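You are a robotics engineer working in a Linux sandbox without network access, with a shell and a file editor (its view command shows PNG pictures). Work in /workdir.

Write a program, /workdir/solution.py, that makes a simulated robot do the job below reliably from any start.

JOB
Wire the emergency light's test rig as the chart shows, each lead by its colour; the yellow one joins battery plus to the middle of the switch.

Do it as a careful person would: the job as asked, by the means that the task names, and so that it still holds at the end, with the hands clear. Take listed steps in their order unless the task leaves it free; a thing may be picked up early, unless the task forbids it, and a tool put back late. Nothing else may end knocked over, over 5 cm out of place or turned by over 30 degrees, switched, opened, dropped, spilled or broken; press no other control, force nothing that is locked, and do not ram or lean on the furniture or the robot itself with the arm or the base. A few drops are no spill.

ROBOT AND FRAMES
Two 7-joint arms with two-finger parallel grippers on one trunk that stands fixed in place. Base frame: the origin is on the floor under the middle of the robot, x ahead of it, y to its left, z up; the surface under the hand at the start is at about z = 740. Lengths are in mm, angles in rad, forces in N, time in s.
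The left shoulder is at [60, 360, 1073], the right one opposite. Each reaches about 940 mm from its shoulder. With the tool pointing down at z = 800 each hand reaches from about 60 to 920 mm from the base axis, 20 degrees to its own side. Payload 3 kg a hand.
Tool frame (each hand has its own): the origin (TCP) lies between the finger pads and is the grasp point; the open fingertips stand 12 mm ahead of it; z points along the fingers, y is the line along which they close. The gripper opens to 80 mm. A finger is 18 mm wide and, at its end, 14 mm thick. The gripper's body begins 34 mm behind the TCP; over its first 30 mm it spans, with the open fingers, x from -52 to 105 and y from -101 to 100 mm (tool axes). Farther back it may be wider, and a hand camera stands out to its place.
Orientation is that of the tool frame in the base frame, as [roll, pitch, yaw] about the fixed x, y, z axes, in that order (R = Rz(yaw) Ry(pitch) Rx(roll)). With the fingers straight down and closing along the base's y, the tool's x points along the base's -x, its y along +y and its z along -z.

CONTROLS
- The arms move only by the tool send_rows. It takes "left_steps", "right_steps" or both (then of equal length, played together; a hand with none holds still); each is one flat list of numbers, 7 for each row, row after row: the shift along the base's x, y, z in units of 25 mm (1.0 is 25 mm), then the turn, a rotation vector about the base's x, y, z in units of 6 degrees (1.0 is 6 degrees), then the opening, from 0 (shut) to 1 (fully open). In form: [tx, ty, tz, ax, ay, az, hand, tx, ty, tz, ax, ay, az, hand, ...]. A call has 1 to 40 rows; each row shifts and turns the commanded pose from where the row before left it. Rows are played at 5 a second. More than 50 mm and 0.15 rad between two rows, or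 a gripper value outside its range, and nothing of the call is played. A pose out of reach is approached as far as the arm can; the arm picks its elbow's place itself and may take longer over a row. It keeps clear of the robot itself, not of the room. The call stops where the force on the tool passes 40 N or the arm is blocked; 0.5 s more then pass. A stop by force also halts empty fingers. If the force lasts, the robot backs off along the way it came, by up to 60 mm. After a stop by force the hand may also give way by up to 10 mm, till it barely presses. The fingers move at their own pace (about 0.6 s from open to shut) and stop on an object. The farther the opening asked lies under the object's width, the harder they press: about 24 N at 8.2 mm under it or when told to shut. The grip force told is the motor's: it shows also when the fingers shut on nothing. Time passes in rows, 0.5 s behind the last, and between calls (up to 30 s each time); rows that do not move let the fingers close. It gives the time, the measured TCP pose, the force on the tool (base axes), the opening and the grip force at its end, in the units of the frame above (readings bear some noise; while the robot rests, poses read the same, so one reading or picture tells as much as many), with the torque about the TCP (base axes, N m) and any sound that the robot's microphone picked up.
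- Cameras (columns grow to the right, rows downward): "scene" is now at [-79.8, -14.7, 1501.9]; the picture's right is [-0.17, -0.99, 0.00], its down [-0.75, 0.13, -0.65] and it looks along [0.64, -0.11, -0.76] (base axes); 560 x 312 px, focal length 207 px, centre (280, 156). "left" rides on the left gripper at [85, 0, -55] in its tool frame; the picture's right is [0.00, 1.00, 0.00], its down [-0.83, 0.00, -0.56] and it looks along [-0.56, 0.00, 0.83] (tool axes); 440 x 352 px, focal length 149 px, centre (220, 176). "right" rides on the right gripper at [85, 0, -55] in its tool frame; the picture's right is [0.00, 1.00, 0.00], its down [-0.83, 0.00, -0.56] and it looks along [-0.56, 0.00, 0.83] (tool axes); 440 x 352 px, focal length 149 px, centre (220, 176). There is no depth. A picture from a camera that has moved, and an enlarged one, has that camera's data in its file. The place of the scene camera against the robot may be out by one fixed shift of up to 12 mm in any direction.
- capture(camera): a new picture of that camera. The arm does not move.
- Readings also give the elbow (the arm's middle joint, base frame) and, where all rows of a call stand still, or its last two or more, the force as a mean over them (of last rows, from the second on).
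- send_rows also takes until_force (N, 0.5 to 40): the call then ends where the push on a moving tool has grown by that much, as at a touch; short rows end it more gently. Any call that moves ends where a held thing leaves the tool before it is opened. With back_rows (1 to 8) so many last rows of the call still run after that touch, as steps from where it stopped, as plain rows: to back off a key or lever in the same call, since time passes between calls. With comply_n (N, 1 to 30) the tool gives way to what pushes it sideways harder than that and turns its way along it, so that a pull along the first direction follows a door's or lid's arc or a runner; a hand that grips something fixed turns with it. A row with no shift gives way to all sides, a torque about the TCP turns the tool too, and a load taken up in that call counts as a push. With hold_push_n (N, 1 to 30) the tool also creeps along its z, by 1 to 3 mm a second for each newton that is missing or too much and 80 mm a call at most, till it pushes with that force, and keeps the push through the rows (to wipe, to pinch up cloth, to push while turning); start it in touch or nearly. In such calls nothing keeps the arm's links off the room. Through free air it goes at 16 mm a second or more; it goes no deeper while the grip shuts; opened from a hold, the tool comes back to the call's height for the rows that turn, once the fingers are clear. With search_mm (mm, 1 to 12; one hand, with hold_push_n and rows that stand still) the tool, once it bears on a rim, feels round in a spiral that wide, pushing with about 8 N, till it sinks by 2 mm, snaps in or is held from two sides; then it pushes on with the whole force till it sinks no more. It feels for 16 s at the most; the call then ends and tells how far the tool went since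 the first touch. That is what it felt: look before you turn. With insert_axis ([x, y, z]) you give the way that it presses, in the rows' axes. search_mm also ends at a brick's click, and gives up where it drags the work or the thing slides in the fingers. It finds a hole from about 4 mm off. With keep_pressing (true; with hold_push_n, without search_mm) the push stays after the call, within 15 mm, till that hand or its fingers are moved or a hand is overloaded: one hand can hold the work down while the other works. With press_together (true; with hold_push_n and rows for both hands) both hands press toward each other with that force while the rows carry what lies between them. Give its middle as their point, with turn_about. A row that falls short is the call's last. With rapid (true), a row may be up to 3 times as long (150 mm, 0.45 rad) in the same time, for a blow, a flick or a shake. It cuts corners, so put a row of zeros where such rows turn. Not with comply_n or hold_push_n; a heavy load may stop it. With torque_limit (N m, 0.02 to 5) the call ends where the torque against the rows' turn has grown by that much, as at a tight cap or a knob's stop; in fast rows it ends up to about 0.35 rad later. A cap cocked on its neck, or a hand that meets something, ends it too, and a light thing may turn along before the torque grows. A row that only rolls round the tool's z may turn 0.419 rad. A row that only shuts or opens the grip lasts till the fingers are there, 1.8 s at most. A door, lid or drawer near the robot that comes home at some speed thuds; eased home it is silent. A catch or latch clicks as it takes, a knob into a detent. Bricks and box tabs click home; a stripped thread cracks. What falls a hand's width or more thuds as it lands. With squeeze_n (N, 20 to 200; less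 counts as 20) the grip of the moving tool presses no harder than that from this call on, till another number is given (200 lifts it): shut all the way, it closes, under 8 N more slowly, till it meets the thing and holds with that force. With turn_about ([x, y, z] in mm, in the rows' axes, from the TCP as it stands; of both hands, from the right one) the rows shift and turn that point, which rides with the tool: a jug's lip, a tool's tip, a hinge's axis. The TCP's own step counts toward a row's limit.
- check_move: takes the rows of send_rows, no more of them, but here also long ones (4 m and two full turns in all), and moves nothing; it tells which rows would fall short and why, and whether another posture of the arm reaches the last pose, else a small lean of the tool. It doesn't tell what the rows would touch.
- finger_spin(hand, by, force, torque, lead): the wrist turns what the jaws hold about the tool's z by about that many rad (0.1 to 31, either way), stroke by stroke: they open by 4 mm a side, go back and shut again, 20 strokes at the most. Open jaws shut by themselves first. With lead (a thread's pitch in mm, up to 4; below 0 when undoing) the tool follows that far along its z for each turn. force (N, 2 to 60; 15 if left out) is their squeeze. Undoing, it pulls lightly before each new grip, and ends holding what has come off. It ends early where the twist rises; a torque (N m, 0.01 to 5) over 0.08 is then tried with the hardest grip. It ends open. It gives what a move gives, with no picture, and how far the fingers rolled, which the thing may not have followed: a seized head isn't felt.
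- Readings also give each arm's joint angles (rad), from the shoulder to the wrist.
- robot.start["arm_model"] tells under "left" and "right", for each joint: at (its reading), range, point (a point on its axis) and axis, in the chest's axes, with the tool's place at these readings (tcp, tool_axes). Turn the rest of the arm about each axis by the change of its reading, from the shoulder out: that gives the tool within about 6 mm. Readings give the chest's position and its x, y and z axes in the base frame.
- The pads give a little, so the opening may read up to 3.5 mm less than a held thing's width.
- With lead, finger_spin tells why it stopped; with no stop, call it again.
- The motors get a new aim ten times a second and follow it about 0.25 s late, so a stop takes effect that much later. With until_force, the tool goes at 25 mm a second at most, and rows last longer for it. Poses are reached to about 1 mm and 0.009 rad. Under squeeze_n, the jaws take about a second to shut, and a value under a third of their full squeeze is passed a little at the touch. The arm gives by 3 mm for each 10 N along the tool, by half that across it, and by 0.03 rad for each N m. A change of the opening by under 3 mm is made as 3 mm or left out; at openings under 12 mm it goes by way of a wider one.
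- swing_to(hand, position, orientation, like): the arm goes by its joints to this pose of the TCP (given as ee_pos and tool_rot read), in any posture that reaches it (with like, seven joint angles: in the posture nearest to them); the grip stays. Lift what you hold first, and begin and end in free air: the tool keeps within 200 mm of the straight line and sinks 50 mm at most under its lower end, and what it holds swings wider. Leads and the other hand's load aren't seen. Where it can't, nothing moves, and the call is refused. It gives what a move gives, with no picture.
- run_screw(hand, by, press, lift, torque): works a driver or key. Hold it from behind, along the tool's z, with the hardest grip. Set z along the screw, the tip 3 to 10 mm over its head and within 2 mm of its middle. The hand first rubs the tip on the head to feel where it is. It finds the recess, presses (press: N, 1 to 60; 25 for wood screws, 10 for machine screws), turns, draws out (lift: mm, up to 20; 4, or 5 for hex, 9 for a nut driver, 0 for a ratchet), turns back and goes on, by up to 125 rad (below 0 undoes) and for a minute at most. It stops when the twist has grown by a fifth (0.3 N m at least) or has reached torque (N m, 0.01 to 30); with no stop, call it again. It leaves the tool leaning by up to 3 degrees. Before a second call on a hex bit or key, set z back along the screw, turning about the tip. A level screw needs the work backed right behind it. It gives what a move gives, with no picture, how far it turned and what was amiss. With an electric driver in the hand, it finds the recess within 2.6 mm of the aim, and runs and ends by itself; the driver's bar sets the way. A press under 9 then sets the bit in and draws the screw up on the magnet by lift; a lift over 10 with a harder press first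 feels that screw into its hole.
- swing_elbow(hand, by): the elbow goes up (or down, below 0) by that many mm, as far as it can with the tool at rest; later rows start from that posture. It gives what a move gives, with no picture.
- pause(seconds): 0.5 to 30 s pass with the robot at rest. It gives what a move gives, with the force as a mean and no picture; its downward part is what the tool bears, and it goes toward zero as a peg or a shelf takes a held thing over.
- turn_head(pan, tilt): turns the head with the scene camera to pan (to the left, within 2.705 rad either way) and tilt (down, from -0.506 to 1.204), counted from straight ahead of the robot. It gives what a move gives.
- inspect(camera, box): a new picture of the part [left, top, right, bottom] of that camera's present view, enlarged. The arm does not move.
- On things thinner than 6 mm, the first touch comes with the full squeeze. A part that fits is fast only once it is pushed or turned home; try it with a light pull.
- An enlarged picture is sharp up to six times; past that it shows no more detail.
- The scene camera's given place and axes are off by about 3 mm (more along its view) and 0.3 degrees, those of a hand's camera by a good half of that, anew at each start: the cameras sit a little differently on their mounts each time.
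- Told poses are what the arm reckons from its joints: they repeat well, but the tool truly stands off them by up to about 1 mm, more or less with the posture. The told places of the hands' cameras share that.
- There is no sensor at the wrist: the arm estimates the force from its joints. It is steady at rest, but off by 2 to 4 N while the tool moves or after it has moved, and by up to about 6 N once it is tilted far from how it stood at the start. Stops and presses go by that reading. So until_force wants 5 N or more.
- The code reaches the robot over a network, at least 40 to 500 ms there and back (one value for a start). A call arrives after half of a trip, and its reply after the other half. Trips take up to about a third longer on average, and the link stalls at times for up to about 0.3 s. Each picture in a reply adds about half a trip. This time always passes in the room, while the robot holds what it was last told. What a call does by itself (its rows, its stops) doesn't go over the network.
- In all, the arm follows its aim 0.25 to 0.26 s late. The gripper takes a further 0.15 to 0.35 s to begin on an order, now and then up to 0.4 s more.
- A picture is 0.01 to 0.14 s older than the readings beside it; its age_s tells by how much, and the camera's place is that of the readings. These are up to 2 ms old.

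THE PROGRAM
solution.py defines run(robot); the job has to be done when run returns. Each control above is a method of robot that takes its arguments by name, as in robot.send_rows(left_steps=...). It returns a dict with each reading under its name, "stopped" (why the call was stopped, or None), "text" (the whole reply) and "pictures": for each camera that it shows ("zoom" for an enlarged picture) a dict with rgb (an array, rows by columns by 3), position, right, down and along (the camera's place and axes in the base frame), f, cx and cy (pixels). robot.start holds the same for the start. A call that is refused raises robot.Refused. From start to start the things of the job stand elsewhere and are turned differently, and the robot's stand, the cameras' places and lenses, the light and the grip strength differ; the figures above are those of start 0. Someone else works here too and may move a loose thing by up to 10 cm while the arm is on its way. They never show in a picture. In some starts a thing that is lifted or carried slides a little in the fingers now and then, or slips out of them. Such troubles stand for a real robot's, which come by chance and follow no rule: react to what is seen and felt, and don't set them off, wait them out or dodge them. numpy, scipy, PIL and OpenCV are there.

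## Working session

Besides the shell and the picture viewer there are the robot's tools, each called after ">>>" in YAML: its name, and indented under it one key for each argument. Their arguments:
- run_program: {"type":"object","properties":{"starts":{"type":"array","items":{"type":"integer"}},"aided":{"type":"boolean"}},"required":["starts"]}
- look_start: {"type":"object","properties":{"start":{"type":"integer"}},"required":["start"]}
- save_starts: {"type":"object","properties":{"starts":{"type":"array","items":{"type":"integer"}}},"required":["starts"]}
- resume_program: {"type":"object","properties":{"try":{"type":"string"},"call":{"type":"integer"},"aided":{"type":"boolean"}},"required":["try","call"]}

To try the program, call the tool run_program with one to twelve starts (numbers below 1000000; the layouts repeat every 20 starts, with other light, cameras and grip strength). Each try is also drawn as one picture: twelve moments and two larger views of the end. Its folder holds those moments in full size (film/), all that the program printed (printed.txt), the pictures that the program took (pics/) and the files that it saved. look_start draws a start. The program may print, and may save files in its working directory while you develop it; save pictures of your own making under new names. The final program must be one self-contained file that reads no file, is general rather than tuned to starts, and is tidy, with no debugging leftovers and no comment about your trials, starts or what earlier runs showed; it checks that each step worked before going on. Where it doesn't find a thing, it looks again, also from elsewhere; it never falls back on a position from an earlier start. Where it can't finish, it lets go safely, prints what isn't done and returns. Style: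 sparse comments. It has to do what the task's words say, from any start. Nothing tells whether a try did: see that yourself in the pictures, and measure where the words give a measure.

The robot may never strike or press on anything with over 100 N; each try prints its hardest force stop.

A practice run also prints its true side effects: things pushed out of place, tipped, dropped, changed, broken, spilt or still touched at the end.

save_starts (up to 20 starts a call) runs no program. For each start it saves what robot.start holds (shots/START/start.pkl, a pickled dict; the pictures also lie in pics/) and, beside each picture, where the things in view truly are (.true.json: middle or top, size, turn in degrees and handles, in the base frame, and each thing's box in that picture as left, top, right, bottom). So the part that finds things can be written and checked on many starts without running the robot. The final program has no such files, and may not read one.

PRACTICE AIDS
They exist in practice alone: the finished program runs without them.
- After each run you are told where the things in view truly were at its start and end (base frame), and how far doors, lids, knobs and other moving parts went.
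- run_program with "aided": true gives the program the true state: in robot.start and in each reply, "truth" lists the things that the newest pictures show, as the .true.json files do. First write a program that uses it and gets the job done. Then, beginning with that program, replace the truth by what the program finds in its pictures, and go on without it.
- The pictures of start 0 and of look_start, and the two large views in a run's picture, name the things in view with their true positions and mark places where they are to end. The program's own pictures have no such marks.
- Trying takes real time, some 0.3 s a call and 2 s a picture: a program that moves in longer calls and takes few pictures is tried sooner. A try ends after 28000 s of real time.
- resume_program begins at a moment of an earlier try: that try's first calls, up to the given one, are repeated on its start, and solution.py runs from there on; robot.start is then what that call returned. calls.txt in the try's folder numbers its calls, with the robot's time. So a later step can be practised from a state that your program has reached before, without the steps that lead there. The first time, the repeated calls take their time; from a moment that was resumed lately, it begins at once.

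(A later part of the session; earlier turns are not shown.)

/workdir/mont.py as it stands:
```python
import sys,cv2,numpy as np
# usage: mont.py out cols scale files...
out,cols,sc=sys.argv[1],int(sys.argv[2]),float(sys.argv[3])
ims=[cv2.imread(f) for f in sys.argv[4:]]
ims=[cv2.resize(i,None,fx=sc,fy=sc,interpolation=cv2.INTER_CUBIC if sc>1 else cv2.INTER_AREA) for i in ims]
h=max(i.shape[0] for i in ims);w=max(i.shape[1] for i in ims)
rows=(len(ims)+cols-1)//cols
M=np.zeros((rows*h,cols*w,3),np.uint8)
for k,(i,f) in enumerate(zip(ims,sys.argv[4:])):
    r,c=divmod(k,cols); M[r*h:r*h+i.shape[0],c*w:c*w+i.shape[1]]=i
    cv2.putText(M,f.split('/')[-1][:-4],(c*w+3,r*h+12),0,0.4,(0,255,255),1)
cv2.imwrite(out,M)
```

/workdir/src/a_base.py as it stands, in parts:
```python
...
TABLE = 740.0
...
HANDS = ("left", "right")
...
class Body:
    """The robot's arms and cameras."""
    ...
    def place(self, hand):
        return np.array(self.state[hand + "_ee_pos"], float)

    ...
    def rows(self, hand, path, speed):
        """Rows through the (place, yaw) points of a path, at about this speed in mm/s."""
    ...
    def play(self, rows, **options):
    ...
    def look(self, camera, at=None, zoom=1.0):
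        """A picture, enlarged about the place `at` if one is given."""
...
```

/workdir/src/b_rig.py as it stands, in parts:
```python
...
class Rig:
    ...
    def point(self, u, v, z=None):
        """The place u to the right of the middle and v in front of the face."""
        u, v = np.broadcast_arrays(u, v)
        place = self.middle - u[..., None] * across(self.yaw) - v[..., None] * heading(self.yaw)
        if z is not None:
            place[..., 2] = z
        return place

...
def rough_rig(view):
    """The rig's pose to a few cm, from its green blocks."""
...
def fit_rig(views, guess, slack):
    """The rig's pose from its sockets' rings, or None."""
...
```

>>> run_program:
  starts: [1,2,3,4,5,6,7,8,9,10]

```text
start 1: the program ran to its end; ended at 9 s after 17 calls; force stops 0; side effects: none; picture: runs/007_start1/film.png
truly, at the start (base frame, mm): white patch lead middle [476.0, 230.0, 742.0]; white plug middle [583.0, 246.0, 746.0], turned -94.0 degrees; white plug middle [580.0, 198.0, 746.0], turned -94.0 degrees; red patch lead middle [456.0, 112.0, 743.0]; red plug middle [528.0, 133.0, 746.0], turned -93.0 degrees; red plug middle [525.0, 85.0, 746.0], turned -93.0 degrees; black patch lead middle [504.0, 12.0, 743.0]; black plug middle [574.0, 49.0, 746.0], turned -79.0 degrees; black plug middle [583.0, 2.0, 746.0], turned -79.0 degrees; blue patch lead middle [502.0, -89.0, 743.0]; blue plug middle [575.0, -73.0, 746.0], turned -97.0 degrees; blue plug middle [569.0, -121.0, 746.0], turned -97.0 degrees; purple patch lead middle [511.0, -255.0, 743.0]; purple plug middle [562.0, -201.0, 746.0], turned -62.0 degrees; purple plug middle [585.0, -243.0, 746.0], turned -62.0 degrees; black patch lead middle [368.0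, -250.0, 743.0]
truly, at the end (base frame, mm): white patch lead middle [476.0, 230.0, 742.0]; white plug middle [583.0, 246.0, 746.0], turned -94.0 degrees; white plug middle [580.0, 198.0, 746.0], turned -94.0 degrees; red patch lead middle [456.0, 112.0, 743.0]; red plug middle [528.0, 133.0, 746.0], turned -93.0 degrees; red plug middle [525.0, 85.0, 746.0], turned -93.0 degrees; black patch lead middle [504.0, 12.0, 743.0]; black plug middle [574.0, 49.0, 746.0], turned -79.0 degrees; black plug middle [583.0, 2.0, 746.0], turned -79.0 degrees; blue patch lead middle [502.0, -89.0, 743.0]; blue plug middle [575.0, -73.0, 746.0], turned -97.0 degrees; blue plug middle [569.0, -121.0, 746.0], turned -97.0 degrees; purple patch lead middle [511.0, -255.0, 743.0]; purple plug middle [562.0, -201.0, 746.0], turned -62.0 degrees; purple plug middle [585.0, -243.0, 746.0], turned -62.0 degrees; black patch lead middle [368.0, -250.0, 743.0]
rough Rig(middle=array([637.98439025, -85.98629774, 778.        ]), yaw=np.float64(-0.00020806512943279178))
scene Rig(middle=array([636.7959345 , -84.26803298, 779.0421704 ]), yaw=np.float64(0.005203687195397164))
left Rig(middle=array([639.19605661, -81.30030207, 773.20404985]), yaw=np.float64(-0.0027602274975056756)) [511.2  64.1 864.5]
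right Rig(middle=array([640.58499957, -79.90234295, 776.01648964]), yaw=np.float64(0.0041689969153056805)) [ 512.7 -235.1  864.7]

start 2: the program ran to its end; ended at 10 s after 17 calls; force stops 0; side effects: none; picture: runs/007_start2/film.png
truly, at the start (base frame, mm): white patch lead middle [442.0, 409.0, 742.0]; white plug middle [541.0, 454.0, 746.0], turned -78.0 degrees; white plug middle [551.0, 407.0, 746.0], turned -78.0 degrees; red patch lead middle [474.0, 305.0, 743.0]; red plug middle [546.0, 326.0, 746.0], turned -93.0 degrees; red plug middle [544.0, 278.0, 746.0], turned -93.0 degrees; black patch lead middle [398.0, 237.0, 743.0]; black plug middle [477.0, 234.0, 746.0], turned -110.0 degrees; black plug middle [461.0, 189.0, 746.0], turned -110.0 degrees; blue patch lead middle [499.0, 161.0, 743.0]; blue plug middle [562.0, 203.0, 746.0], turned -77.0 degrees; blue plug middle [572.0, 156.0, 746.0], turned -77.0 degrees; purple patch lead middle [482.0, 14.0, 743.0]; purple plug middle [554.0, 35.0, 746.0], turned -93.0 degrees; purple plug middle [551.0, -13.0, 746.0], turned -93.0 degrees; black patch lead middle [481.0, -63.0, 743.0]
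truly, at the end (base frame, mm): white patch lead middle [442.0, 409.0, 742.0]; white plug middle [541.0, 454.0, 746.0], turned -78.0 degrees; white plug middle [551.0, 407.0, 746.0], turned -78.0 degrees; red patch lead middle [474.0, 305.0, 743.0]; red plug middle [546.0, 326.0, 746.0], turned -93.0 degrees; red plug middle [544.0, 278.0, 746.0], turned -93.0 degrees; black patch lead middle [398.0, 237.0, 743.0]; black plug middle [477.0, 234.0, 746.0], turned -110.0 degrees; black plug middle [461.0, 189.0, 746.0], turned -110.0 degrees; blue patch lead middle [499.0, 161.0, 743.0]; blue plug middle [562.0, 203.0, 746.0], turned -77.0 degrees; blue plug middle [572.0, 156.0, 746.0], turned -77.0 degrees; purple patch lead middle [482.0, 14.0, 743.0]; purple plug middle [554.0, 35.0, 746.0], turned -93.0 degrees; purple plug middle [551.0, -13.0, 746.0], turned -93.0 degrees; black patch lead middle [481.0, -63.0, 743.0]
rough Rig(middle=array([644.30443638, 124.41342221, 778.        ]), yaw=np.float64(-0.017445470977168868))
scene Rig(middle=array([648.00071109, 121.90661624, 776.83620179]), yaw=np.float64(-0.001256724700767831))
left Rig(middle=array([640.51708669, 119.94619696, 775.51368727]), yaw=np.float64(-0.0013909648887268898)) [523.4 271.7 865. ]
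right Rig(middle=array([637.91254119, 122.88529234, 778.58865643]), yaw=np.float64(0.0002052808853042223)) [521.2 -26.8 864.5]

start 3: the program ran to its end; ended at 8 s after 17 calls; force stops 0; side effects: none; picture: runs/007_start3/film.png
truly, at the start (base frame, mm): white patch lead middle [398.0, 453.0, 742.0]; white plug middle [501.0, 416.0, 746.0], turned -123.0 degrees; white plug middle [475.0, 376.0, 746.0], turned -123.0 degrees; red patch lead middle [302.0, 357.0, 743.0]; red plug middle [376.0, 370.0, 746.0], turned -99.0 degrees; red plug middle [369.0, 323.0, 746.0], turned -99.0 degrees; black patch lead middle [360.0, 295.0, 743.0]; black plug middle [441.0, 288.0, 746.0], turned -119.0 degrees; black plug middle [418.0, 246.0, 746.0], turned -119.0 degrees; blue patch lead middle [385.0, 130.0, 743.0]; blue plug middle [446.0, 172.0, 746.0], turned -74.0 degrees; blue plug middle [460.0, 126.0, 746.0], turned -75.0 degrees; purple patch lead middle [400.0, 71.0, 743.0]; purple plug middle [475.0, 66.0, 746.0], turned -113.0 degrees; purple plug middle [456.0, 22.0, 746.0], turned -113.0 degrees; black patch lead middle [342.0, -101.0, 743.0]
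truly, at the end (base frame, mm): white patch lead middle [398.0, 453.0, 742.0]; white plug middle [501.0, 416.0, 746.0], turned -123.0 degrees; white plug middle [475.0, 376.0, 746.0], turned -123.0 degrees; red patch lead middle [302.0, 357.0, 743.0]; red plug middle [376.0, 370.0, 746.0], turned -99.0 degrees; red plug middle [369.0, 323.0, 746.0], turned -99.0 degrees; black patch lead middle [360.0, 295.0, 743.0]; black plug middle [441.0, 288.0, 746.0], turned -119.0 degrees; black plug middle [418.0, 246.0, 746.0], turned -119.0 degrees; blue patch lead middle [385.0, 130.0, 743.0]; blue plug middle [446.0, 172.0, 746.0], turned -74.0 degrees; blue plug middle [460.0, 126.0, 746.0], turned -75.0 degrees; purple patch lead middle [400.0, 71.0, 743.0]; purple plug middle [475.0, 66.0, 746.0], turned -113.0 degrees; purple plug middle [456.0, 22.0, 746.0], turned -113.0 degrees; black patch lead middle [342.0, -101.0, 743.0]
rough Rig(middle=array([537.26247961, 122.21864576, 778.        ]), yaw=np.float64(-0.0037224035088280053))
scene Rig(middle=array([536.13138209, 121.66710992, 771.78708848]), yaw=np.float64(0.012897848416585835))
left Rig(middle=array([543.09765544, 119.92736922, 773.47728992]), yaw=np.float64(-0.0013302364734310023)) [408.8 269.9 865.3]
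right Rig(middle=array([537.37076183, 120.63860362, 777.93634837]), yaw=np.float64(-0.0019098300525531543)) [413.  -29.9 865.1]

start 4: the program ran to its end; ended at 14 s after 17 calls; force stops 0; side effects: none; picture: runs/007_start4/film.png
truly, at the start (base frame, mm): white patch lead middle [509.0, 269.0, 742.0]; white plug middle [617.0, 252.0, 746.0], turned -112.0 degrees; white plug middle [599.0, 207.0, 746.0], turned -112.0 degrees; red patch lead middle [480.0, 142.0, 743.0]; red plug middle [554.0, 153.0, 746.0], turned -101.0 degrees; red plug middle [545.0, 105.0, 746.0], turned -101.0 degrees; black patch lead middle [451.0, 12.0, 743.0]; black plug middle [525.0, 41.0, 746.0], turned -87.0 degrees; black plug middle [528.0, -7.0, 746.0], turned -87.0 degrees; blue patch lead middle [560.0, -85.0, 743.0]; blue plug middle [601.0, -23.0, 746.0], turned -52.0 degrees; blue plug middle [631.0, -61.0, 746.0], turned -52.0 degrees; purple patch lead middle [496.0, -219.0, 743.0]; purple plug middle [547.0, -165.0, 746.0], turned -62.0 degrees; purple plug middle [569.0, -207.0, 746.0], turned -62.0 degrees; black patch lead middle [470.0, -309.0, 743.0]
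truly, at the end (base frame, mm): white patch lead middle [509.0, 269.0, 742.0]; white plug middle [617.0, 252.0, 746.0], turned -112.0 degrees; white plug middle [599.0, 207.0, 746.0], turned -112.0 degrees; red patch lead middle [480.0, 142.0, 743.0]; red plug middle [554.0, 153.0, 746.0], turned -101.0 degrees; red plug middle [545.0, 105.0, 746.0], turned -101.0 degrees; black patch lead middle [451.0, 12.0, 743.0]; black plug middle [525.0, 41.0, 746.0], turned -87.0 degrees; black plug middle [528.0, -7.0, 746.0], turned -87.0 degrees; blue patch lead middle [560.0, -85.0, 743.0]; blue plug middle [601.0, -23.0, 746.0], turned -52.0 degrees; blue plug middle [631.0, -61.0, 746.0], turned -52.0 degrees; purple patch lead middle [496.0, -219.0, 743.0]; purple plug middle [547.0, -165.0, 746.0], turned -62.0 degrees; purple plug middle [569.0, -207.0, 746.0], turned -62.0 degrees; black patch lead middle [470.0, -309.0, 743.0]
rough Rig(middle=array([692.43059615, -80.85838381, 778.        ]), yaw=np.float64(0.01027114692231143))
scene Rig(middle=array([690.77656021, -79.09967611, 784.98394241]), yaw=np.float64(0.007694445643792335))
left Rig(middle=array([686.47038211, -78.2135768 , 774.33690427]), yaw=np.float64(-0.0020442921513858115)) [564.6  69.3 865.4]
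right Rig(middle=array([687.54405941, -80.04388448, 774.75865484]), yaw=np.float64(-0.0021973696611812758)) [ 567.3 -229.4  864.6]

start 5: the program ran to its end; ended at 10 s after 17 calls; force stops 0; side effects: none; picture: runs/007_start5/film.png
truly, at the start (base frame, mm): white patch lead middle [348.0, 335.0, 742.0]; white plug middle [437.0, 398.0, 746.0], turned -67.0 degrees; white plug middle [455.0, 354.0, 746.0], turned -67.0 degrees; red patch lead middle [368.0, 278.0, 743.0]; red plug middle [436.0, 309.0, 746.0], turned -84.0 degrees; red plug middle [441.0, 261.0, 746.0], turned -84.0 degrees; black patch lead middle [409.0, 127.0, 743.0]; black plug middle [484.0, 155.0, 746.0], turned -87.0 degrees; black plug middle [486.0, 107.0, 746.0], turned -87.0 degrees; blue patch lead middle [310.0, 44.0, 743.0]; blue plug middle [369.0, 90.0, 746.0], turned -71.0 degrees; blue plug middle [385.0, 45.0, 746.0], turned -71.0 degrees; purple patch lead middle [411.0, -131.0, 743.0]; purple plug middle [477.0, -96.0, 746.0], turned -80.0 degrees; purple plug middle [485.0, -143.0, 746.0], turned -80.0 degrees; black patch lead middle [259.0, -104.0, 743.0]
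truly, at the end (base frame, mm): white patch lead middle [348.0, 335.0, 742.0]; white plug middle [437.0, 398.0, 746.0], turned -67.0 degrees; white plug middle [455.0, 354.0, 746.0], turned -67.0 degrees; red patch lead middle [368.0, 278.0, 743.0]; red plug middle [436.0, 309.0, 746.0], turned -84.0 degrees; red plug middle [441.0, 261.0, 746.0], turned -84.0 degrees; black patch lead middle [409.0, 127.0, 743.0]; black plug middle [484.0, 155.0, 746.0], turned -87.0 degrees; black plug middle [486.0, 107.0, 746.0], turned -87.0 degrees; blue patch lead middle [310.0, 44.0, 743.0]; blue plug middle [369.0, 90.0, 746.0], turned -71.0 degrees; blue plug middle [385.0, 45.0, 746.0], turned -71.0 degrees; purple patch lead middle [411.0, -131.0, 743.0]; purple plug middle [477.0, -96.0, 746.0], turned -80.0 degrees; purple plug middle [485.0, -143.0, 746.0], turned -80.0 degrees; black patch lead middle [259.0, -104.0, 743.0]
rough Rig(middle=array([541.99271924,  71.77455318, 778.        ]), yaw=np.float64(-0.022176260100081578))
scene Rig(middle=array([535.14445058,  70.07136171, 781.73136121]), yaw=np.float64(-0.008748426307826355))
left Rig(middle=array([537.42638577,  68.07459446, 775.03681056]), yaw=np.float64(0.004652896063059662)) [411.8 220.7 865. ]
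right Rig(middle=array([539.12130409,  72.72569364, 776.34183643]), yaw=np.float64(0.006639566206024224)) [409.  -79.3 865.4]

start 6: the program ran to its end; ended at 8 s after 17 calls; force stops 0; side effects: none; picture: runs/007_start6/film.png
truly, at the start (base frame, mm): white patch lead middle [340.0, 400.0, 742.0]; white plug middle [447.0, 421.0, 746.0], turned -92.0 degrees; white plug middle [445.0, 373.0, 746.0], turned -92.0 degrees; red patch lead middle [419.0, 246.0, 743.0]; red plug middle [471.0, 300.0, 746.0], turned -63.0 degrees; red plug middle [493.0, 258.0, 746.0], turned -63.0 degrees; black patch lead middle [428.0, 187.0, 743.0]; black plug middle [503.0, 214.0, 746.0], turned -88.0 degrees; black plug middle [505.0, 166.0, 746.0], turned -88.0 degrees; blue patch lead middle [369.0, 69.0, 743.0]; blue plug middle [442.0, 84.0, 746.0], turned -97.0 degrees; blue plug middle [436.0, 36.0, 746.0], turned -97.0 degrees; purple patch lead middle [466.0, -34.0, 743.0]; purple plug middle [514.0, 23.0, 746.0], turned -59.0 degrees; purple plug middle [539.0, -18.0, 746.0], turned -59.0 degrees; black patch lead middle [451.0, -102.0, 743.0]
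truly, at the end (base frame, mm): white patch lead middle [340.0, 400.0, 742.0]; white plug middle [447.0, 421.0, 746.0], turned -92.0 degrees; white plug middle [445.0, 373.0, 746.0], turned -92.0 degrees; red patch lead middle [419.0, 246.0, 743.0]; red plug middle [471.0, 300.0, 746.0], turned -63.0 degrees; red plug middle [493.0, 258.0, 746.0], turned -63.0 degrees; black patch lead middle [428.0, 187.0, 743.0]; black plug middle [503.0, 214.0, 746.0], turned -88.0 degrees; black plug middle [505.0, 166.0, 746.0], turned -88.0 degrees; blue patch lead middle [369.0, 69.0, 743.0]; blue plug middle [442.0, 84.0, 746.0], turned -97.0 degrees; blue plug middle [436.0, 36.0, 746.0], turned -97.0 degrees; purple patch lead middle [466.0, -34.0, 743.0]; purple plug middle [514.0, 23.0, 746.0], turned -59.0 degrees; purple plug middle [539.0, -18.0, 746.0], turned -59.0 degrees; black patch lead middle [451.0, -102.0, 743.0]
rough Rig(middle=array([589.25977808,  71.51337238, 778.        ]), yaw=np.float64(-0.004084423501319664))
scene Rig(middle=array([586.62119487,  71.44730355, 779.39117248]), yaw=np.float64(0.0019611041510261174))
left Rig(middle=array([587.97261356,  71.76670784, 776.40120627]), yaw=np.float64(0.005747379529162295)) [461.6 220.2 865.6]
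right Rig(middle=array([589.37640263,  70.31390488, 777.40716485]), yaw=np.float64(0.002683434325544306)) [462.1 -79.6 865.2]

start 7: the program ran to its end; ended at 10 s after 17 calls; force stops 0; side effects: none; picture: runs/007_start7/film.png
truly, at the start (base frame, mm): white patch lead middle [514.0, 439.0, 742.0]; white plug middle [620.0, 465.0, 746.0], turned -89.0 degrees; white plug middle [621.0, 417.0, 746.0], turned -89.0 degrees; red patch lead middle [566.0, 379.0, 743.0]; red plug middle [638.0, 360.0, 746.0], turned -124.0 degrees; red plug middle [612.0, 320.0, 746.0], turned -124.0 degrees; black patch lead middle [515.0, 231.0, 743.0]; black plug middle [584.0, 271.0, 746.0], turned -77.0 degrees; black plug middle [594.0, 224.0, 746.0], turned -77.0 degrees; blue patch lead middle [555.0, 80.0, 743.0]; blue plug middle [612.0, 129.0, 746.0], turned -68.0 degrees; blue plug middle [630.0, 84.0, 746.0], turned -68.0 degrees; purple patch lead middle [604.0, 35.0, 743.0]; purple plug middle [675.0, 33.0, 746.0], turned -109.0 degrees; purple plug middle [659.0, -13.0, 746.0], turned -109.0 degrees; black patch lead middle [489.0, 17.0, 743.0]
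truly, at the end (base frame, mm): white patch lead middle [514.0, 439.0, 742.0]; white plug middle [620.0, 465.0, 746.0], turned -89.0 degrees; white plug middle [621.0, 417.0, 746.0], turned -89.0 degrees; red patch lead middle [566.0, 379.0, 743.0]; red plug middle [638.0, 360.0, 746.0], turned -124.0 degrees; red plug middle [612.0, 320.0, 746.0], turned -124.0 degrees; black patch lead middle [515.0, 231.0, 743.0]; black plug middle [584.0, 271.0, 746.0], turned -77.0 degrees; black plug middle [594.0, 224.0, 746.0], turned -77.0 degrees; blue patch lead middle [555.0, 80.0, 743.0]; blue plug middle [612.0, 129.0, 746.0], turned -68.0 degrees; blue plug middle [630.0, 84.0, 746.0], turned -68.0 degrees; purple patch lead middle [604.0, 35.0, 743.0]; purple plug middle [675.0, 33.0, 746.0], turned -109.0 degrees; purple plug middle [659.0, -13.0, 746.0], turned -109.0 degrees; black patch lead middle [489.0, 17.0, 743.0]
rough Rig(middle=array([742.07171183, 121.1776797 , 778.        ]), yaw=np.float64(-0.028080568010011527))
scene Rig(middle=array([734.51641521, 115.7996436 , 790.22310925]), yaw=np.float64(0.0009730976500247411))
left Rig(middle=array([739.46330505, 120.21963345, 774.51019275]), yaw=np.float64(0.0010404448793180474)) [608.3 266.4 865.2]
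right Rig(middle=array([740.62643677, 118.46951081, 776.24218799]), yaw=np.float64(-0.005403888710344561)) [609.7 -32.8 864.8]

start 8: the program ran to its end; ended at 14 s after 17 calls; force stops 0; side effects: none; picture: runs/007_start8/film.png
truly, at the start (base frame, mm): white patch lead middle [434.0, 354.0, 742.0]; white plug middle [521.0, 410.0, 746.0], turned -60.0 degrees; white plug middle [545.0, 369.0, 746.0], turned -60.0 degrees; red patch lead middle [295.0, 282.0, 743.0]; red plug middle [362.0, 315.0, 746.0], turned -83.0 degrees; red plug middle [368.0, 267.0, 746.0], turned -83.0 degrees; black patch lead middle [367.0, 224.0, 743.0]; black plug middle [441.0, 255.0, 746.0], turned -85.0 degrees; black plug middle [445.0, 207.0, 746.0], turned -85.0 degrees; blue patch lead middle [346.0, 86.0, 743.0]; blue plug middle [415.0, 114.0, 746.0], turned -86.0 degrees; blue plug middle [418.0, 66.0, 746.0], turned -86.0 degrees; purple patch lead middle [402.0, 22.0, 743.0]; purple plug middle [477.0, 19.0, 746.0], turned -111.0 degrees; purple plug middle [459.0, -26.0, 746.0], turned -111.0 degrees; black patch lead middle [395.0, -95.0, 743.0]
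truly, at the end (base frame, mm): white patch lead middle [434.0, 354.0, 742.0]; white plug middle [521.0, 410.0, 746.0], turned -60.0 degrees; white plug middle [545.0, 369.0, 746.0], turned -60.0 degrees; red patch lead middle [295.0, 282.0, 743.0]; red plug middle [362.0, 315.0, 746.0], turned -83.0 degrees; red plug middle [368.0, 267.0, 746.0], turned -83.0 degrees; black patch lead middle [367.0, 224.0, 743.0]; black plug middle [441.0, 255.0, 746.0], turned -85.0 degrees; black plug middle [445.0, 207.0, 746.0], turned -85.0 degrees; blue patch lead middle [346.0, 86.0, 743.0]; blue plug middle [415.0, 114.0, 746.0], turned -86.0 degrees; blue plug middle [418.0, 66.0, 746.0], turned -86.0 degrees; purple patch lead middle [402.0, 22.0, 743.0]; purple plug middle [477.0, 19.0, 746.0], turned -111.0 degrees; purple plug middle [459.0, -26.0, 746.0], turned -111.0 degrees; black patch lead middle [395.0, -95.0, 743.0]
rough Rig(middle=array([545.12445849,  72.43106652, 778.        ]), yaw=np.float64(-0.012359509131131556))
scene Rig(middle=array([539.65712278,  70.49508382, 783.2435926 ]), yaw=np.float64(-0.004070024142073787))
left Rig(middle=array([538.55499888,  67.66488015, 775.40077323]), yaw=np.float64(-0.00044964531196259826)) [415.  220.6 864. ]
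right Rig(middle=array([539.29601842,  68.92162852, 777.6149476 ]), yaw=np.float64(-0.0010166264899632935)) [413.7 -78.8 865.8]

start 9: the program ran to its end; ended at 7 s after 17 calls; force stops 0; side effects: none; picture: runs/007_start9/film.png
truly, at the start (base frame, mm): white patch lead middle [569.0, 308.0, 743.0]; white plug middle [655.0, 375.0, 746.0], turned -65.0 degrees; white plug middle [676.0, 332.0, 746.0], turned -65.0 degrees; red patch lead middle [565.0, 265.0, 743.0]; red plug middle [637.0, 283.0, 746.0], turned -94.0 degrees; red plug middle [633.0, 235.0, 746.0], turned -94.0 degrees; black patch lead middle [537.0, 123.0, 743.0]; black plug middle [613.0, 148.0, 746.0], turned -90.0 degrees; black plug middle [613.0, 100.0, 746.0], turned -89.0 degrees; blue patch lead middle [517.0, 50.0, 743.0]; blue plug middle [592.0, 42.0, 746.0], turned -115.0 degrees; blue plug middle [571.0, -2.0, 746.0], turned -115.0 degrees; purple patch lead middle [551.0, -62.0, 743.0]; purple plug middle [625.0, -53.0, 746.0], turned -102.0 degrees; purple plug middle [615.0, -100.0, 746.0], turned -102.0 degrees; black patch lead middle [425.0, -130.0, 743.0]
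truly, at the end (base frame, mm): white patch lead middle [569.0, 308.0, 743.0]; white plug middle [655.0, 375.0, 746.0], turned -65.0 degrees; white plug middle [676.0, 332.0, 746.0], turned -65.0 degrees; red patch lead middle [565.0, 265.0, 743.0]; red plug middle [637.0, 283.0, 746.0], turned -94.0 degrees; red plug middle [633.0, 235.0, 746.0], turned -94.0 degrees; black patch lead middle [537.0, 123.0, 743.0]; black plug middle [613.0, 148.0, 746.0], turned -90.0 degrees; black plug middle [613.0, 100.0, 746.0], turned -89.0 degrees; blue patch lead middle [517.0, 50.0, 743.0]; blue plug middle [592.0, 42.0, 746.0], turned -115.0 degrees; blue plug middle [571.0, -2.0, 746.0], turned -115.0 degrees; purple patch lead middle [551.0, -62.0, 743.0]; purple plug middle [625.0, -53.0, 746.0], turned -102.0 degrees; purple plug middle [615.0, -100.0, 746.0], turned -102.0 degrees; black patch lead middle [425.0, -130.0, 743.0]
rough Rig(middle=array([680.81226967,  16.39108371, 778.        ]), yaw=np.float64(-0.009055188046082694))
scene Rig(middle=array([682.15366149,  15.38526962, 780.02234858]), yaw=np.float64(-0.0025229892629529587))
left Rig(middle=array([688.48820039,  20.68089281, 777.13067644]), yaw=np.float64(-0.0008829009535291611)) [557.6 166.2 864.7]
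right Rig(middle=array([687.40606936,  19.82078266, 778.18929165]), yaw=np.float64(0.0030903314791637737)) [ 557.7 -134.8  865.8]

start 10: the program ran to its end; ended at 9 s after 17 calls; force stops 0; side effects: none; picture: runs/007_start10/film.png
truly, at the start (base frame, mm): white patch lead middle [367.0, 382.0, 742.0]; white plug middle [452.0, 450.0, 746.0], turned -64.0 degrees; white plug middle [473.0, 407.0, 746.0], turned -64.0 degrees; red patch lead middle [460.0, 320.0, 743.0]; red plug middle [533.0, 339.0, 746.0], turned -94.0 degrees; red plug middle [529.0, 291.0, 746.0], turned -94.0 degrees; black patch lead middle [460.0, 215.0, 743.0]; black plug middle [537.0, 235.0, 746.0], turned -93.0 degrees; black plug middle [534.0, 187.0, 746.0], turned -93.0 degrees; blue patch lead middle [468.0, 51.0, 743.0]; blue plug middle [524.0, 45.0, 746.0], turned -91.0 degrees; blue plug middle [523.0, -3.0, 746.0], turned -91.0 degrees; purple patch lead middle [372.0, 35.0, 743.0]; purple plug middle [446.0, 42.0, 746.0], turned -103.0 degrees; purple plug middle [435.0, -4.0, 746.0], turned -103.0 degrees; black patch lead middle [466.0, -96.0, 743.0]
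truly, at the end (base frame, mm): white patch lead middle [367.0, 382.0, 742.0]; white plug middle [452.0, 450.0, 746.0], turned -64.0 degrees; white plug middle [473.0, 407.0, 746.0], turned -64.0 degrees; red patch lead middle [460.0, 320.0, 743.0]; red plug middle [533.0, 339.0, 746.0], turned -94.0 degrees; red plug middle [529.0, 291.0, 746.0], turned -94.0 degrees; black patch lead middle [460.0, 215.0, 743.0]; black plug middle [537.0, 235.0, 746.0], turned -93.0 degrees; black plug middle [534.0, 187.0, 746.0], turned -93.0 degrees; blue patch lead middle [468.0, 51.0, 743.0]; blue plug middle [524.0, 45.0, 746.0], turned -91.0 degrees; blue plug middle [523.0, -3.0, 746.0], turned -91.0 degrees; purple patch lead middle [372.0, 35.0, 743.0]; purple plug middle [446.0, 42.0, 746.0], turned -103.0 degrees; purple plug middle [435.0, -4.0, 746.0], turned -103.0 degrees; black patch lead middle [466.0, -96.0, 743.0]
rough Rig(middle=array([588.66740166, 118.94903868, 778.        ]), yaw=np.float64(-0.012271552500906677))
scene Rig(middle=array([585.91010654, 118.06524173, 780.42891995]), yaw=np.float64(-0.0022166685859897105))
left Rig(middle=array([588.4712915 , 120.21000941, 776.17516606]), yaw=np.float64(-0.0006942077655882249)) [461.2 268.8 864.7]
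right Rig(middle=array([589.59859872, 121.65021809, 779.83563732]), yaw=np.float64(-0.0009337838758085084)) [459.5 -30.9 864.3]
```

```bash
cd /workdir; for d in $(ls -d runs/* | tail -10); do echo $d; cut -c1-200 $d/printed.txt; done
```

```text
runs/007_start1
rough Rig(middle=array([637.98439025, -85.98629774, 778.        ]), yaw=np.float64(-0.00020806512943279178))
scene Rig(middle=array([636.7959345 , -84.26803298, 779.0421704 ]), yaw=np.float64(0.005203687195397164))
left Rig(middle=array([639.19605661, -81.30030207, 773.20404985]), yaw=np.float64(-0.0027602274975056756)) [511.2  64.1 864.5]
right Rig(middle=array([640.58499957, -79.90234295, 776.01648964]), yaw=np.float64(0.0041689969153056805)) [ 512.7 -235.1  864.7]
runs/007_start10
rough Rig(middle=array([588.66740166, 118.94903868, 778.        ]), yaw=np.float64(-0.012271552500906677))
scene Rig(middle=array([585.91010654, 118.06524173, 780.42891995]), yaw=np.float64(-0.0022166685859897105))
left Rig(middle=array([588.4712915 , 120.21000941, 776.17516606]), yaw=np.float64(-0.0006942077655882249)) [461.2 268.8 864.7]
right Rig(middle=array([589.59859872, 121.65021809, 779.83563732]), yaw=np.float64(-0.0009337838758085084)) [459.5 -30.9 864.3]
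runs/007_start2
rough Rig(middle=array([644.30443638, 124.41342221, 778.        ]), yaw=np.float64(-0.017445470977168868))
scene Rig(middle=array([648.00071109, 121.90661624, 776.83620179]), yaw=np.float64(-0.001256724700767831))
left Rig(middle=array([640.51708669, 119.94619696, 775.51368727]), yaw=np.float64(-0.0013909648887268898)) [523.4 271.7 865. ]
right Rig(middle=array([637.91254119, 122.88529234, 778.58865643]), yaw=np.float64(0.0002052808853042223)) [521.2 -26.8 864.5]
runs/007_start3
rough Rig(middle=array([537.26247961, 122.21864576, 778.        ]), yaw=np.float64(-0.0037224035088280053))
scene Rig(middle=array([536.13138209, 121.66710992, 771.78708848]), yaw=np.float64(0.012897848416585835))
left Rig(middle=array([543.09765544, 119.92736922, 773.47728992]), yaw=np.float64(-0.0013302364734310023)) [408.8 269.9 865.3]
right Rig(middle=array([537.37076183, 120.63860362, 777.93634837]), yaw=np.float64(-0.0019098300525531543)) [413.  -29.9 865.1]
runs/007_start4
rough Rig(middle=array([692.43059615, -80.85838381, 778.        ]), yaw=np.float64(0.01027114692231143))
scene Rig(middle=array([690.77656021, -79.09967611, 784.98394241]), yaw=np.float64(0.007694445643792335))
left Rig(middle=array([686.47038211, -78.2135768 , 774.33690427]), yaw=np.float64(-0.0020442921513858115)) [564.6  69.3 865.4]
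right Rig(middle=array([687.54405941, -80.04388448, 774.75865484]), yaw=np.float64(-0.0021973696611812758)) [ 567.3 -229.4  864.6]
runs/007_start5
rough Rig(middle=array([541.99271924,  71.77455318, 778.        ]), yaw=np.float64(-0.022176260100081578))
scene Rig(middle=array([535.14445058,  70.07136171, 781.73136121]), yaw=np.float64(-0.008748426307826355))
left Rig(middle=array([537.42638577,  68.07459446, 775.03681056]), yaw=np.float64(0.004652896063059662)) [411.8 220.7 865. ]
right Rig(middle=array([539.12130409,  72.72569364, 776.34183643]), yaw=np.float64(0.006639566206024224)) [409.  -79.3 865.4]
runs/007_start6
rough Rig(middle=array([589.25977808,  71.51337238, 778.        ]), yaw=np.float64(-0.004084423501319664))
scene Rig(middle=array([586.62119487,  71.44730355, 779.39117248]), yaw=np.float64(0.0019611041510261174))
left Rig(middle=array([587.97261356,  71.76670784, 776.40120627]), yaw=np.float64(0.005747379529162295)) [461.6 220.2 865.6]
right Rig(middle=array([589.37640263,  70.31390488, 777.40716485]), yaw=np.float64(0.002683434325544306)) [462.1 -79.6 865.2]
runs/007_start7
rough Rig(middle=array([742.07171183, 121.1776797 , 778.        ]), yaw=np.float64(-0.028080568010011527))
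scene Rig(middle=array([734.51641521, 115.7996436 , 790.22310925]), yaw=np.float64(0.0009730976500247411))
left Rig(middle=array([739.46330505, 120.21963345, 774.51019275]), yaw=np.float64(0.0010404448793180474)) [608.3 266.4 865.2]
right Rig(middle=array([740.62643677, 118.46951081, 776.24218799]), yaw=np.float64(-0.005403888710344561)) [609.7 -32.8 864.8]
runs/007_start8
rough Rig(middle=array([545.12445849,  72.43106652, 778.        ]), yaw=np.float64(-0.012359509131131556))
scene Rig(middle=array([539.65712278,  70.49508382, 783.2435926 ]), yaw=np.float64(-0.004070024142073787))
left Rig(middle=array([538.55499888,  67.66488015, 775.40077323]), yaw=np.float64(-0.00044964531196259826)) [415.  220.6 864. ]
right Rig(middle=array([539.29601842,  68.92162852, 777.6149476 ]), yaw=np.float64(-0.0010166264899632935)) [413.7 -78.8 865.8]
runs/007_start9
rough Rig(middle=array([680.81226967,  16.39108371, 778.        ]), yaw=np.float64(-0.009055188046082694))
scene Rig(middle=array([682.15366149,  15.38526962, 780.02234858]), yaw=np.float64(-0.0025229892629529587))
left Rig(middle=array([688.48820039,  20.68089281, 777.13067644]), yaw=np.float64(-0.0008829009535291611)) [557.6 166.2 864.7]
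right Rig(middle=array([687.40606936,  19.82078266, 778.18929165]), yaw=np.float64(0.0030903314791637737)) [ 557.7 -134.8  865.8]
```

```bash
cd /workdir; ls runs/007_start1/pics/*.png | xargs -n1 basename | tr '\n' ' '; python3 mont.py pics/m.png 5 0.72 $(for s in 2 7; do ls runs/007_start$s/pics/*.png | grep -v 000_; echo runs/007_start$s/pics/000_left.png; done)
```

```text
000_left.png 000_right.png 000_scene.png 002_scene.png 003_zoom.png 004_zoom.png 005_zoom.png 006_zoom.png 007_zoom.png 009_left.png 010_zoom.png 011_right.png 012_zoom.png 015_zoom.png 016_left.png 017_zoom.png 018_right.png 
```

View /workdir/pics/m.png

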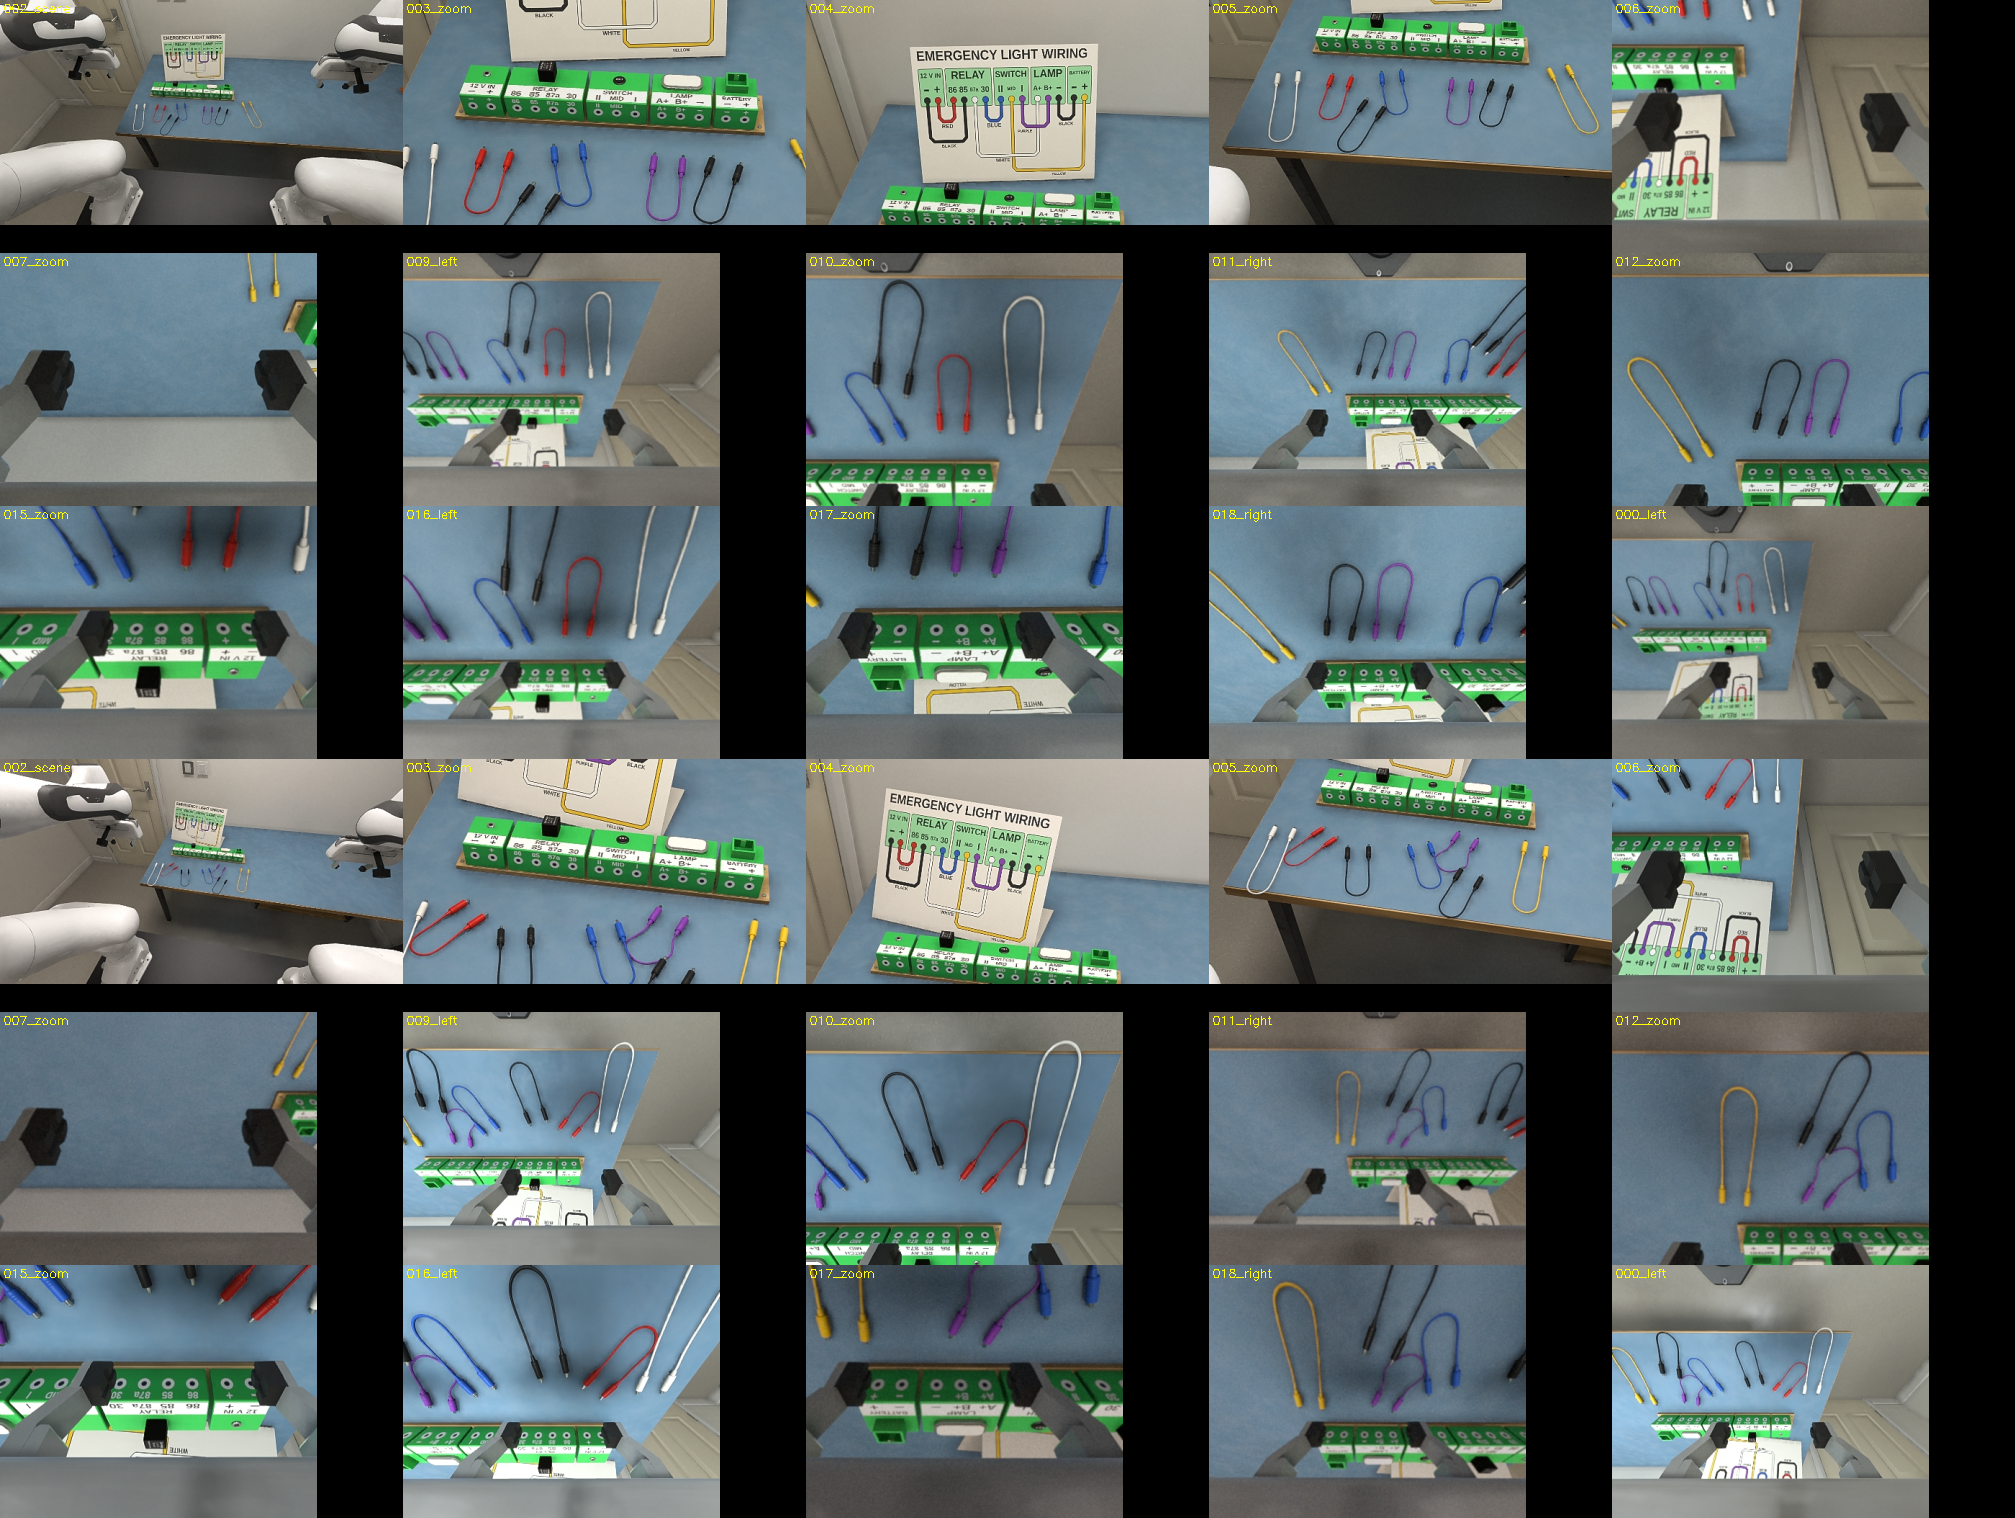

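```bash
cd /workdir; cat > exp.py <<'EOF'
def run(robot):
    b=Body(robot)
    b.opening={h:20. for h in HANDS}
    b.play({h:b.rows(h,[(np.array([400,s*450,1100.]),0.)],240) for h,s in (('left',1),('right',-1))})
    v=b.look('scene'); rig=rough_rig(v)
    z=b.lens['scene'].size[0]/(v.f*700/np.linalg.norm(v.eye-rig.middle))
    v=b.look('scene',rig.middle,z); rig=fit_rig([v],rig,45)
    b.look('scene',rig.point(0,-230,900),z*0.8)
    b.look('scene',rig.point(0,170,TABLE),z*0.7)
    for h in HANDS: b.look(h,b.place(h),4)
    b.play({h:b.rows(h,[(rig.point(s*200,170,960),rig.yaw)],240) for h,s in (('left',-1),('right',1))})
    for h,s in (('left',-1),('right',1)):
        b.look(h); b.look(h,rig.point(s*200,175,TABLE),1.6)
    b.play({h:b.rows(h,[(rig.point(s*150,135,895),rig.yaw)],240) for h,s in (('left',-1),('right',1))})
    for h,s in (('left',-1),('right',1)):
        vs=[b.look(h,rig.point(s*120,0),1.7)]
        print(fit_rig(vs,rig,25).middle.round(1),end=''); b.look(h)
    b.play({h:b.rows(h,[(rig.point(s*150,110,805),rig.yaw)],240) for h,s in (('left',-1),('right',1))})
    for h,s in (('left',-1),('right',1)):
        b.look(h,rig.point(s*150,110,TABLE),1.5); b.look(h,b.place(h),4)
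EOF
cat src/a_base.py src/b_rig.py exp.py > solution.py
```

```text
(no output)
```

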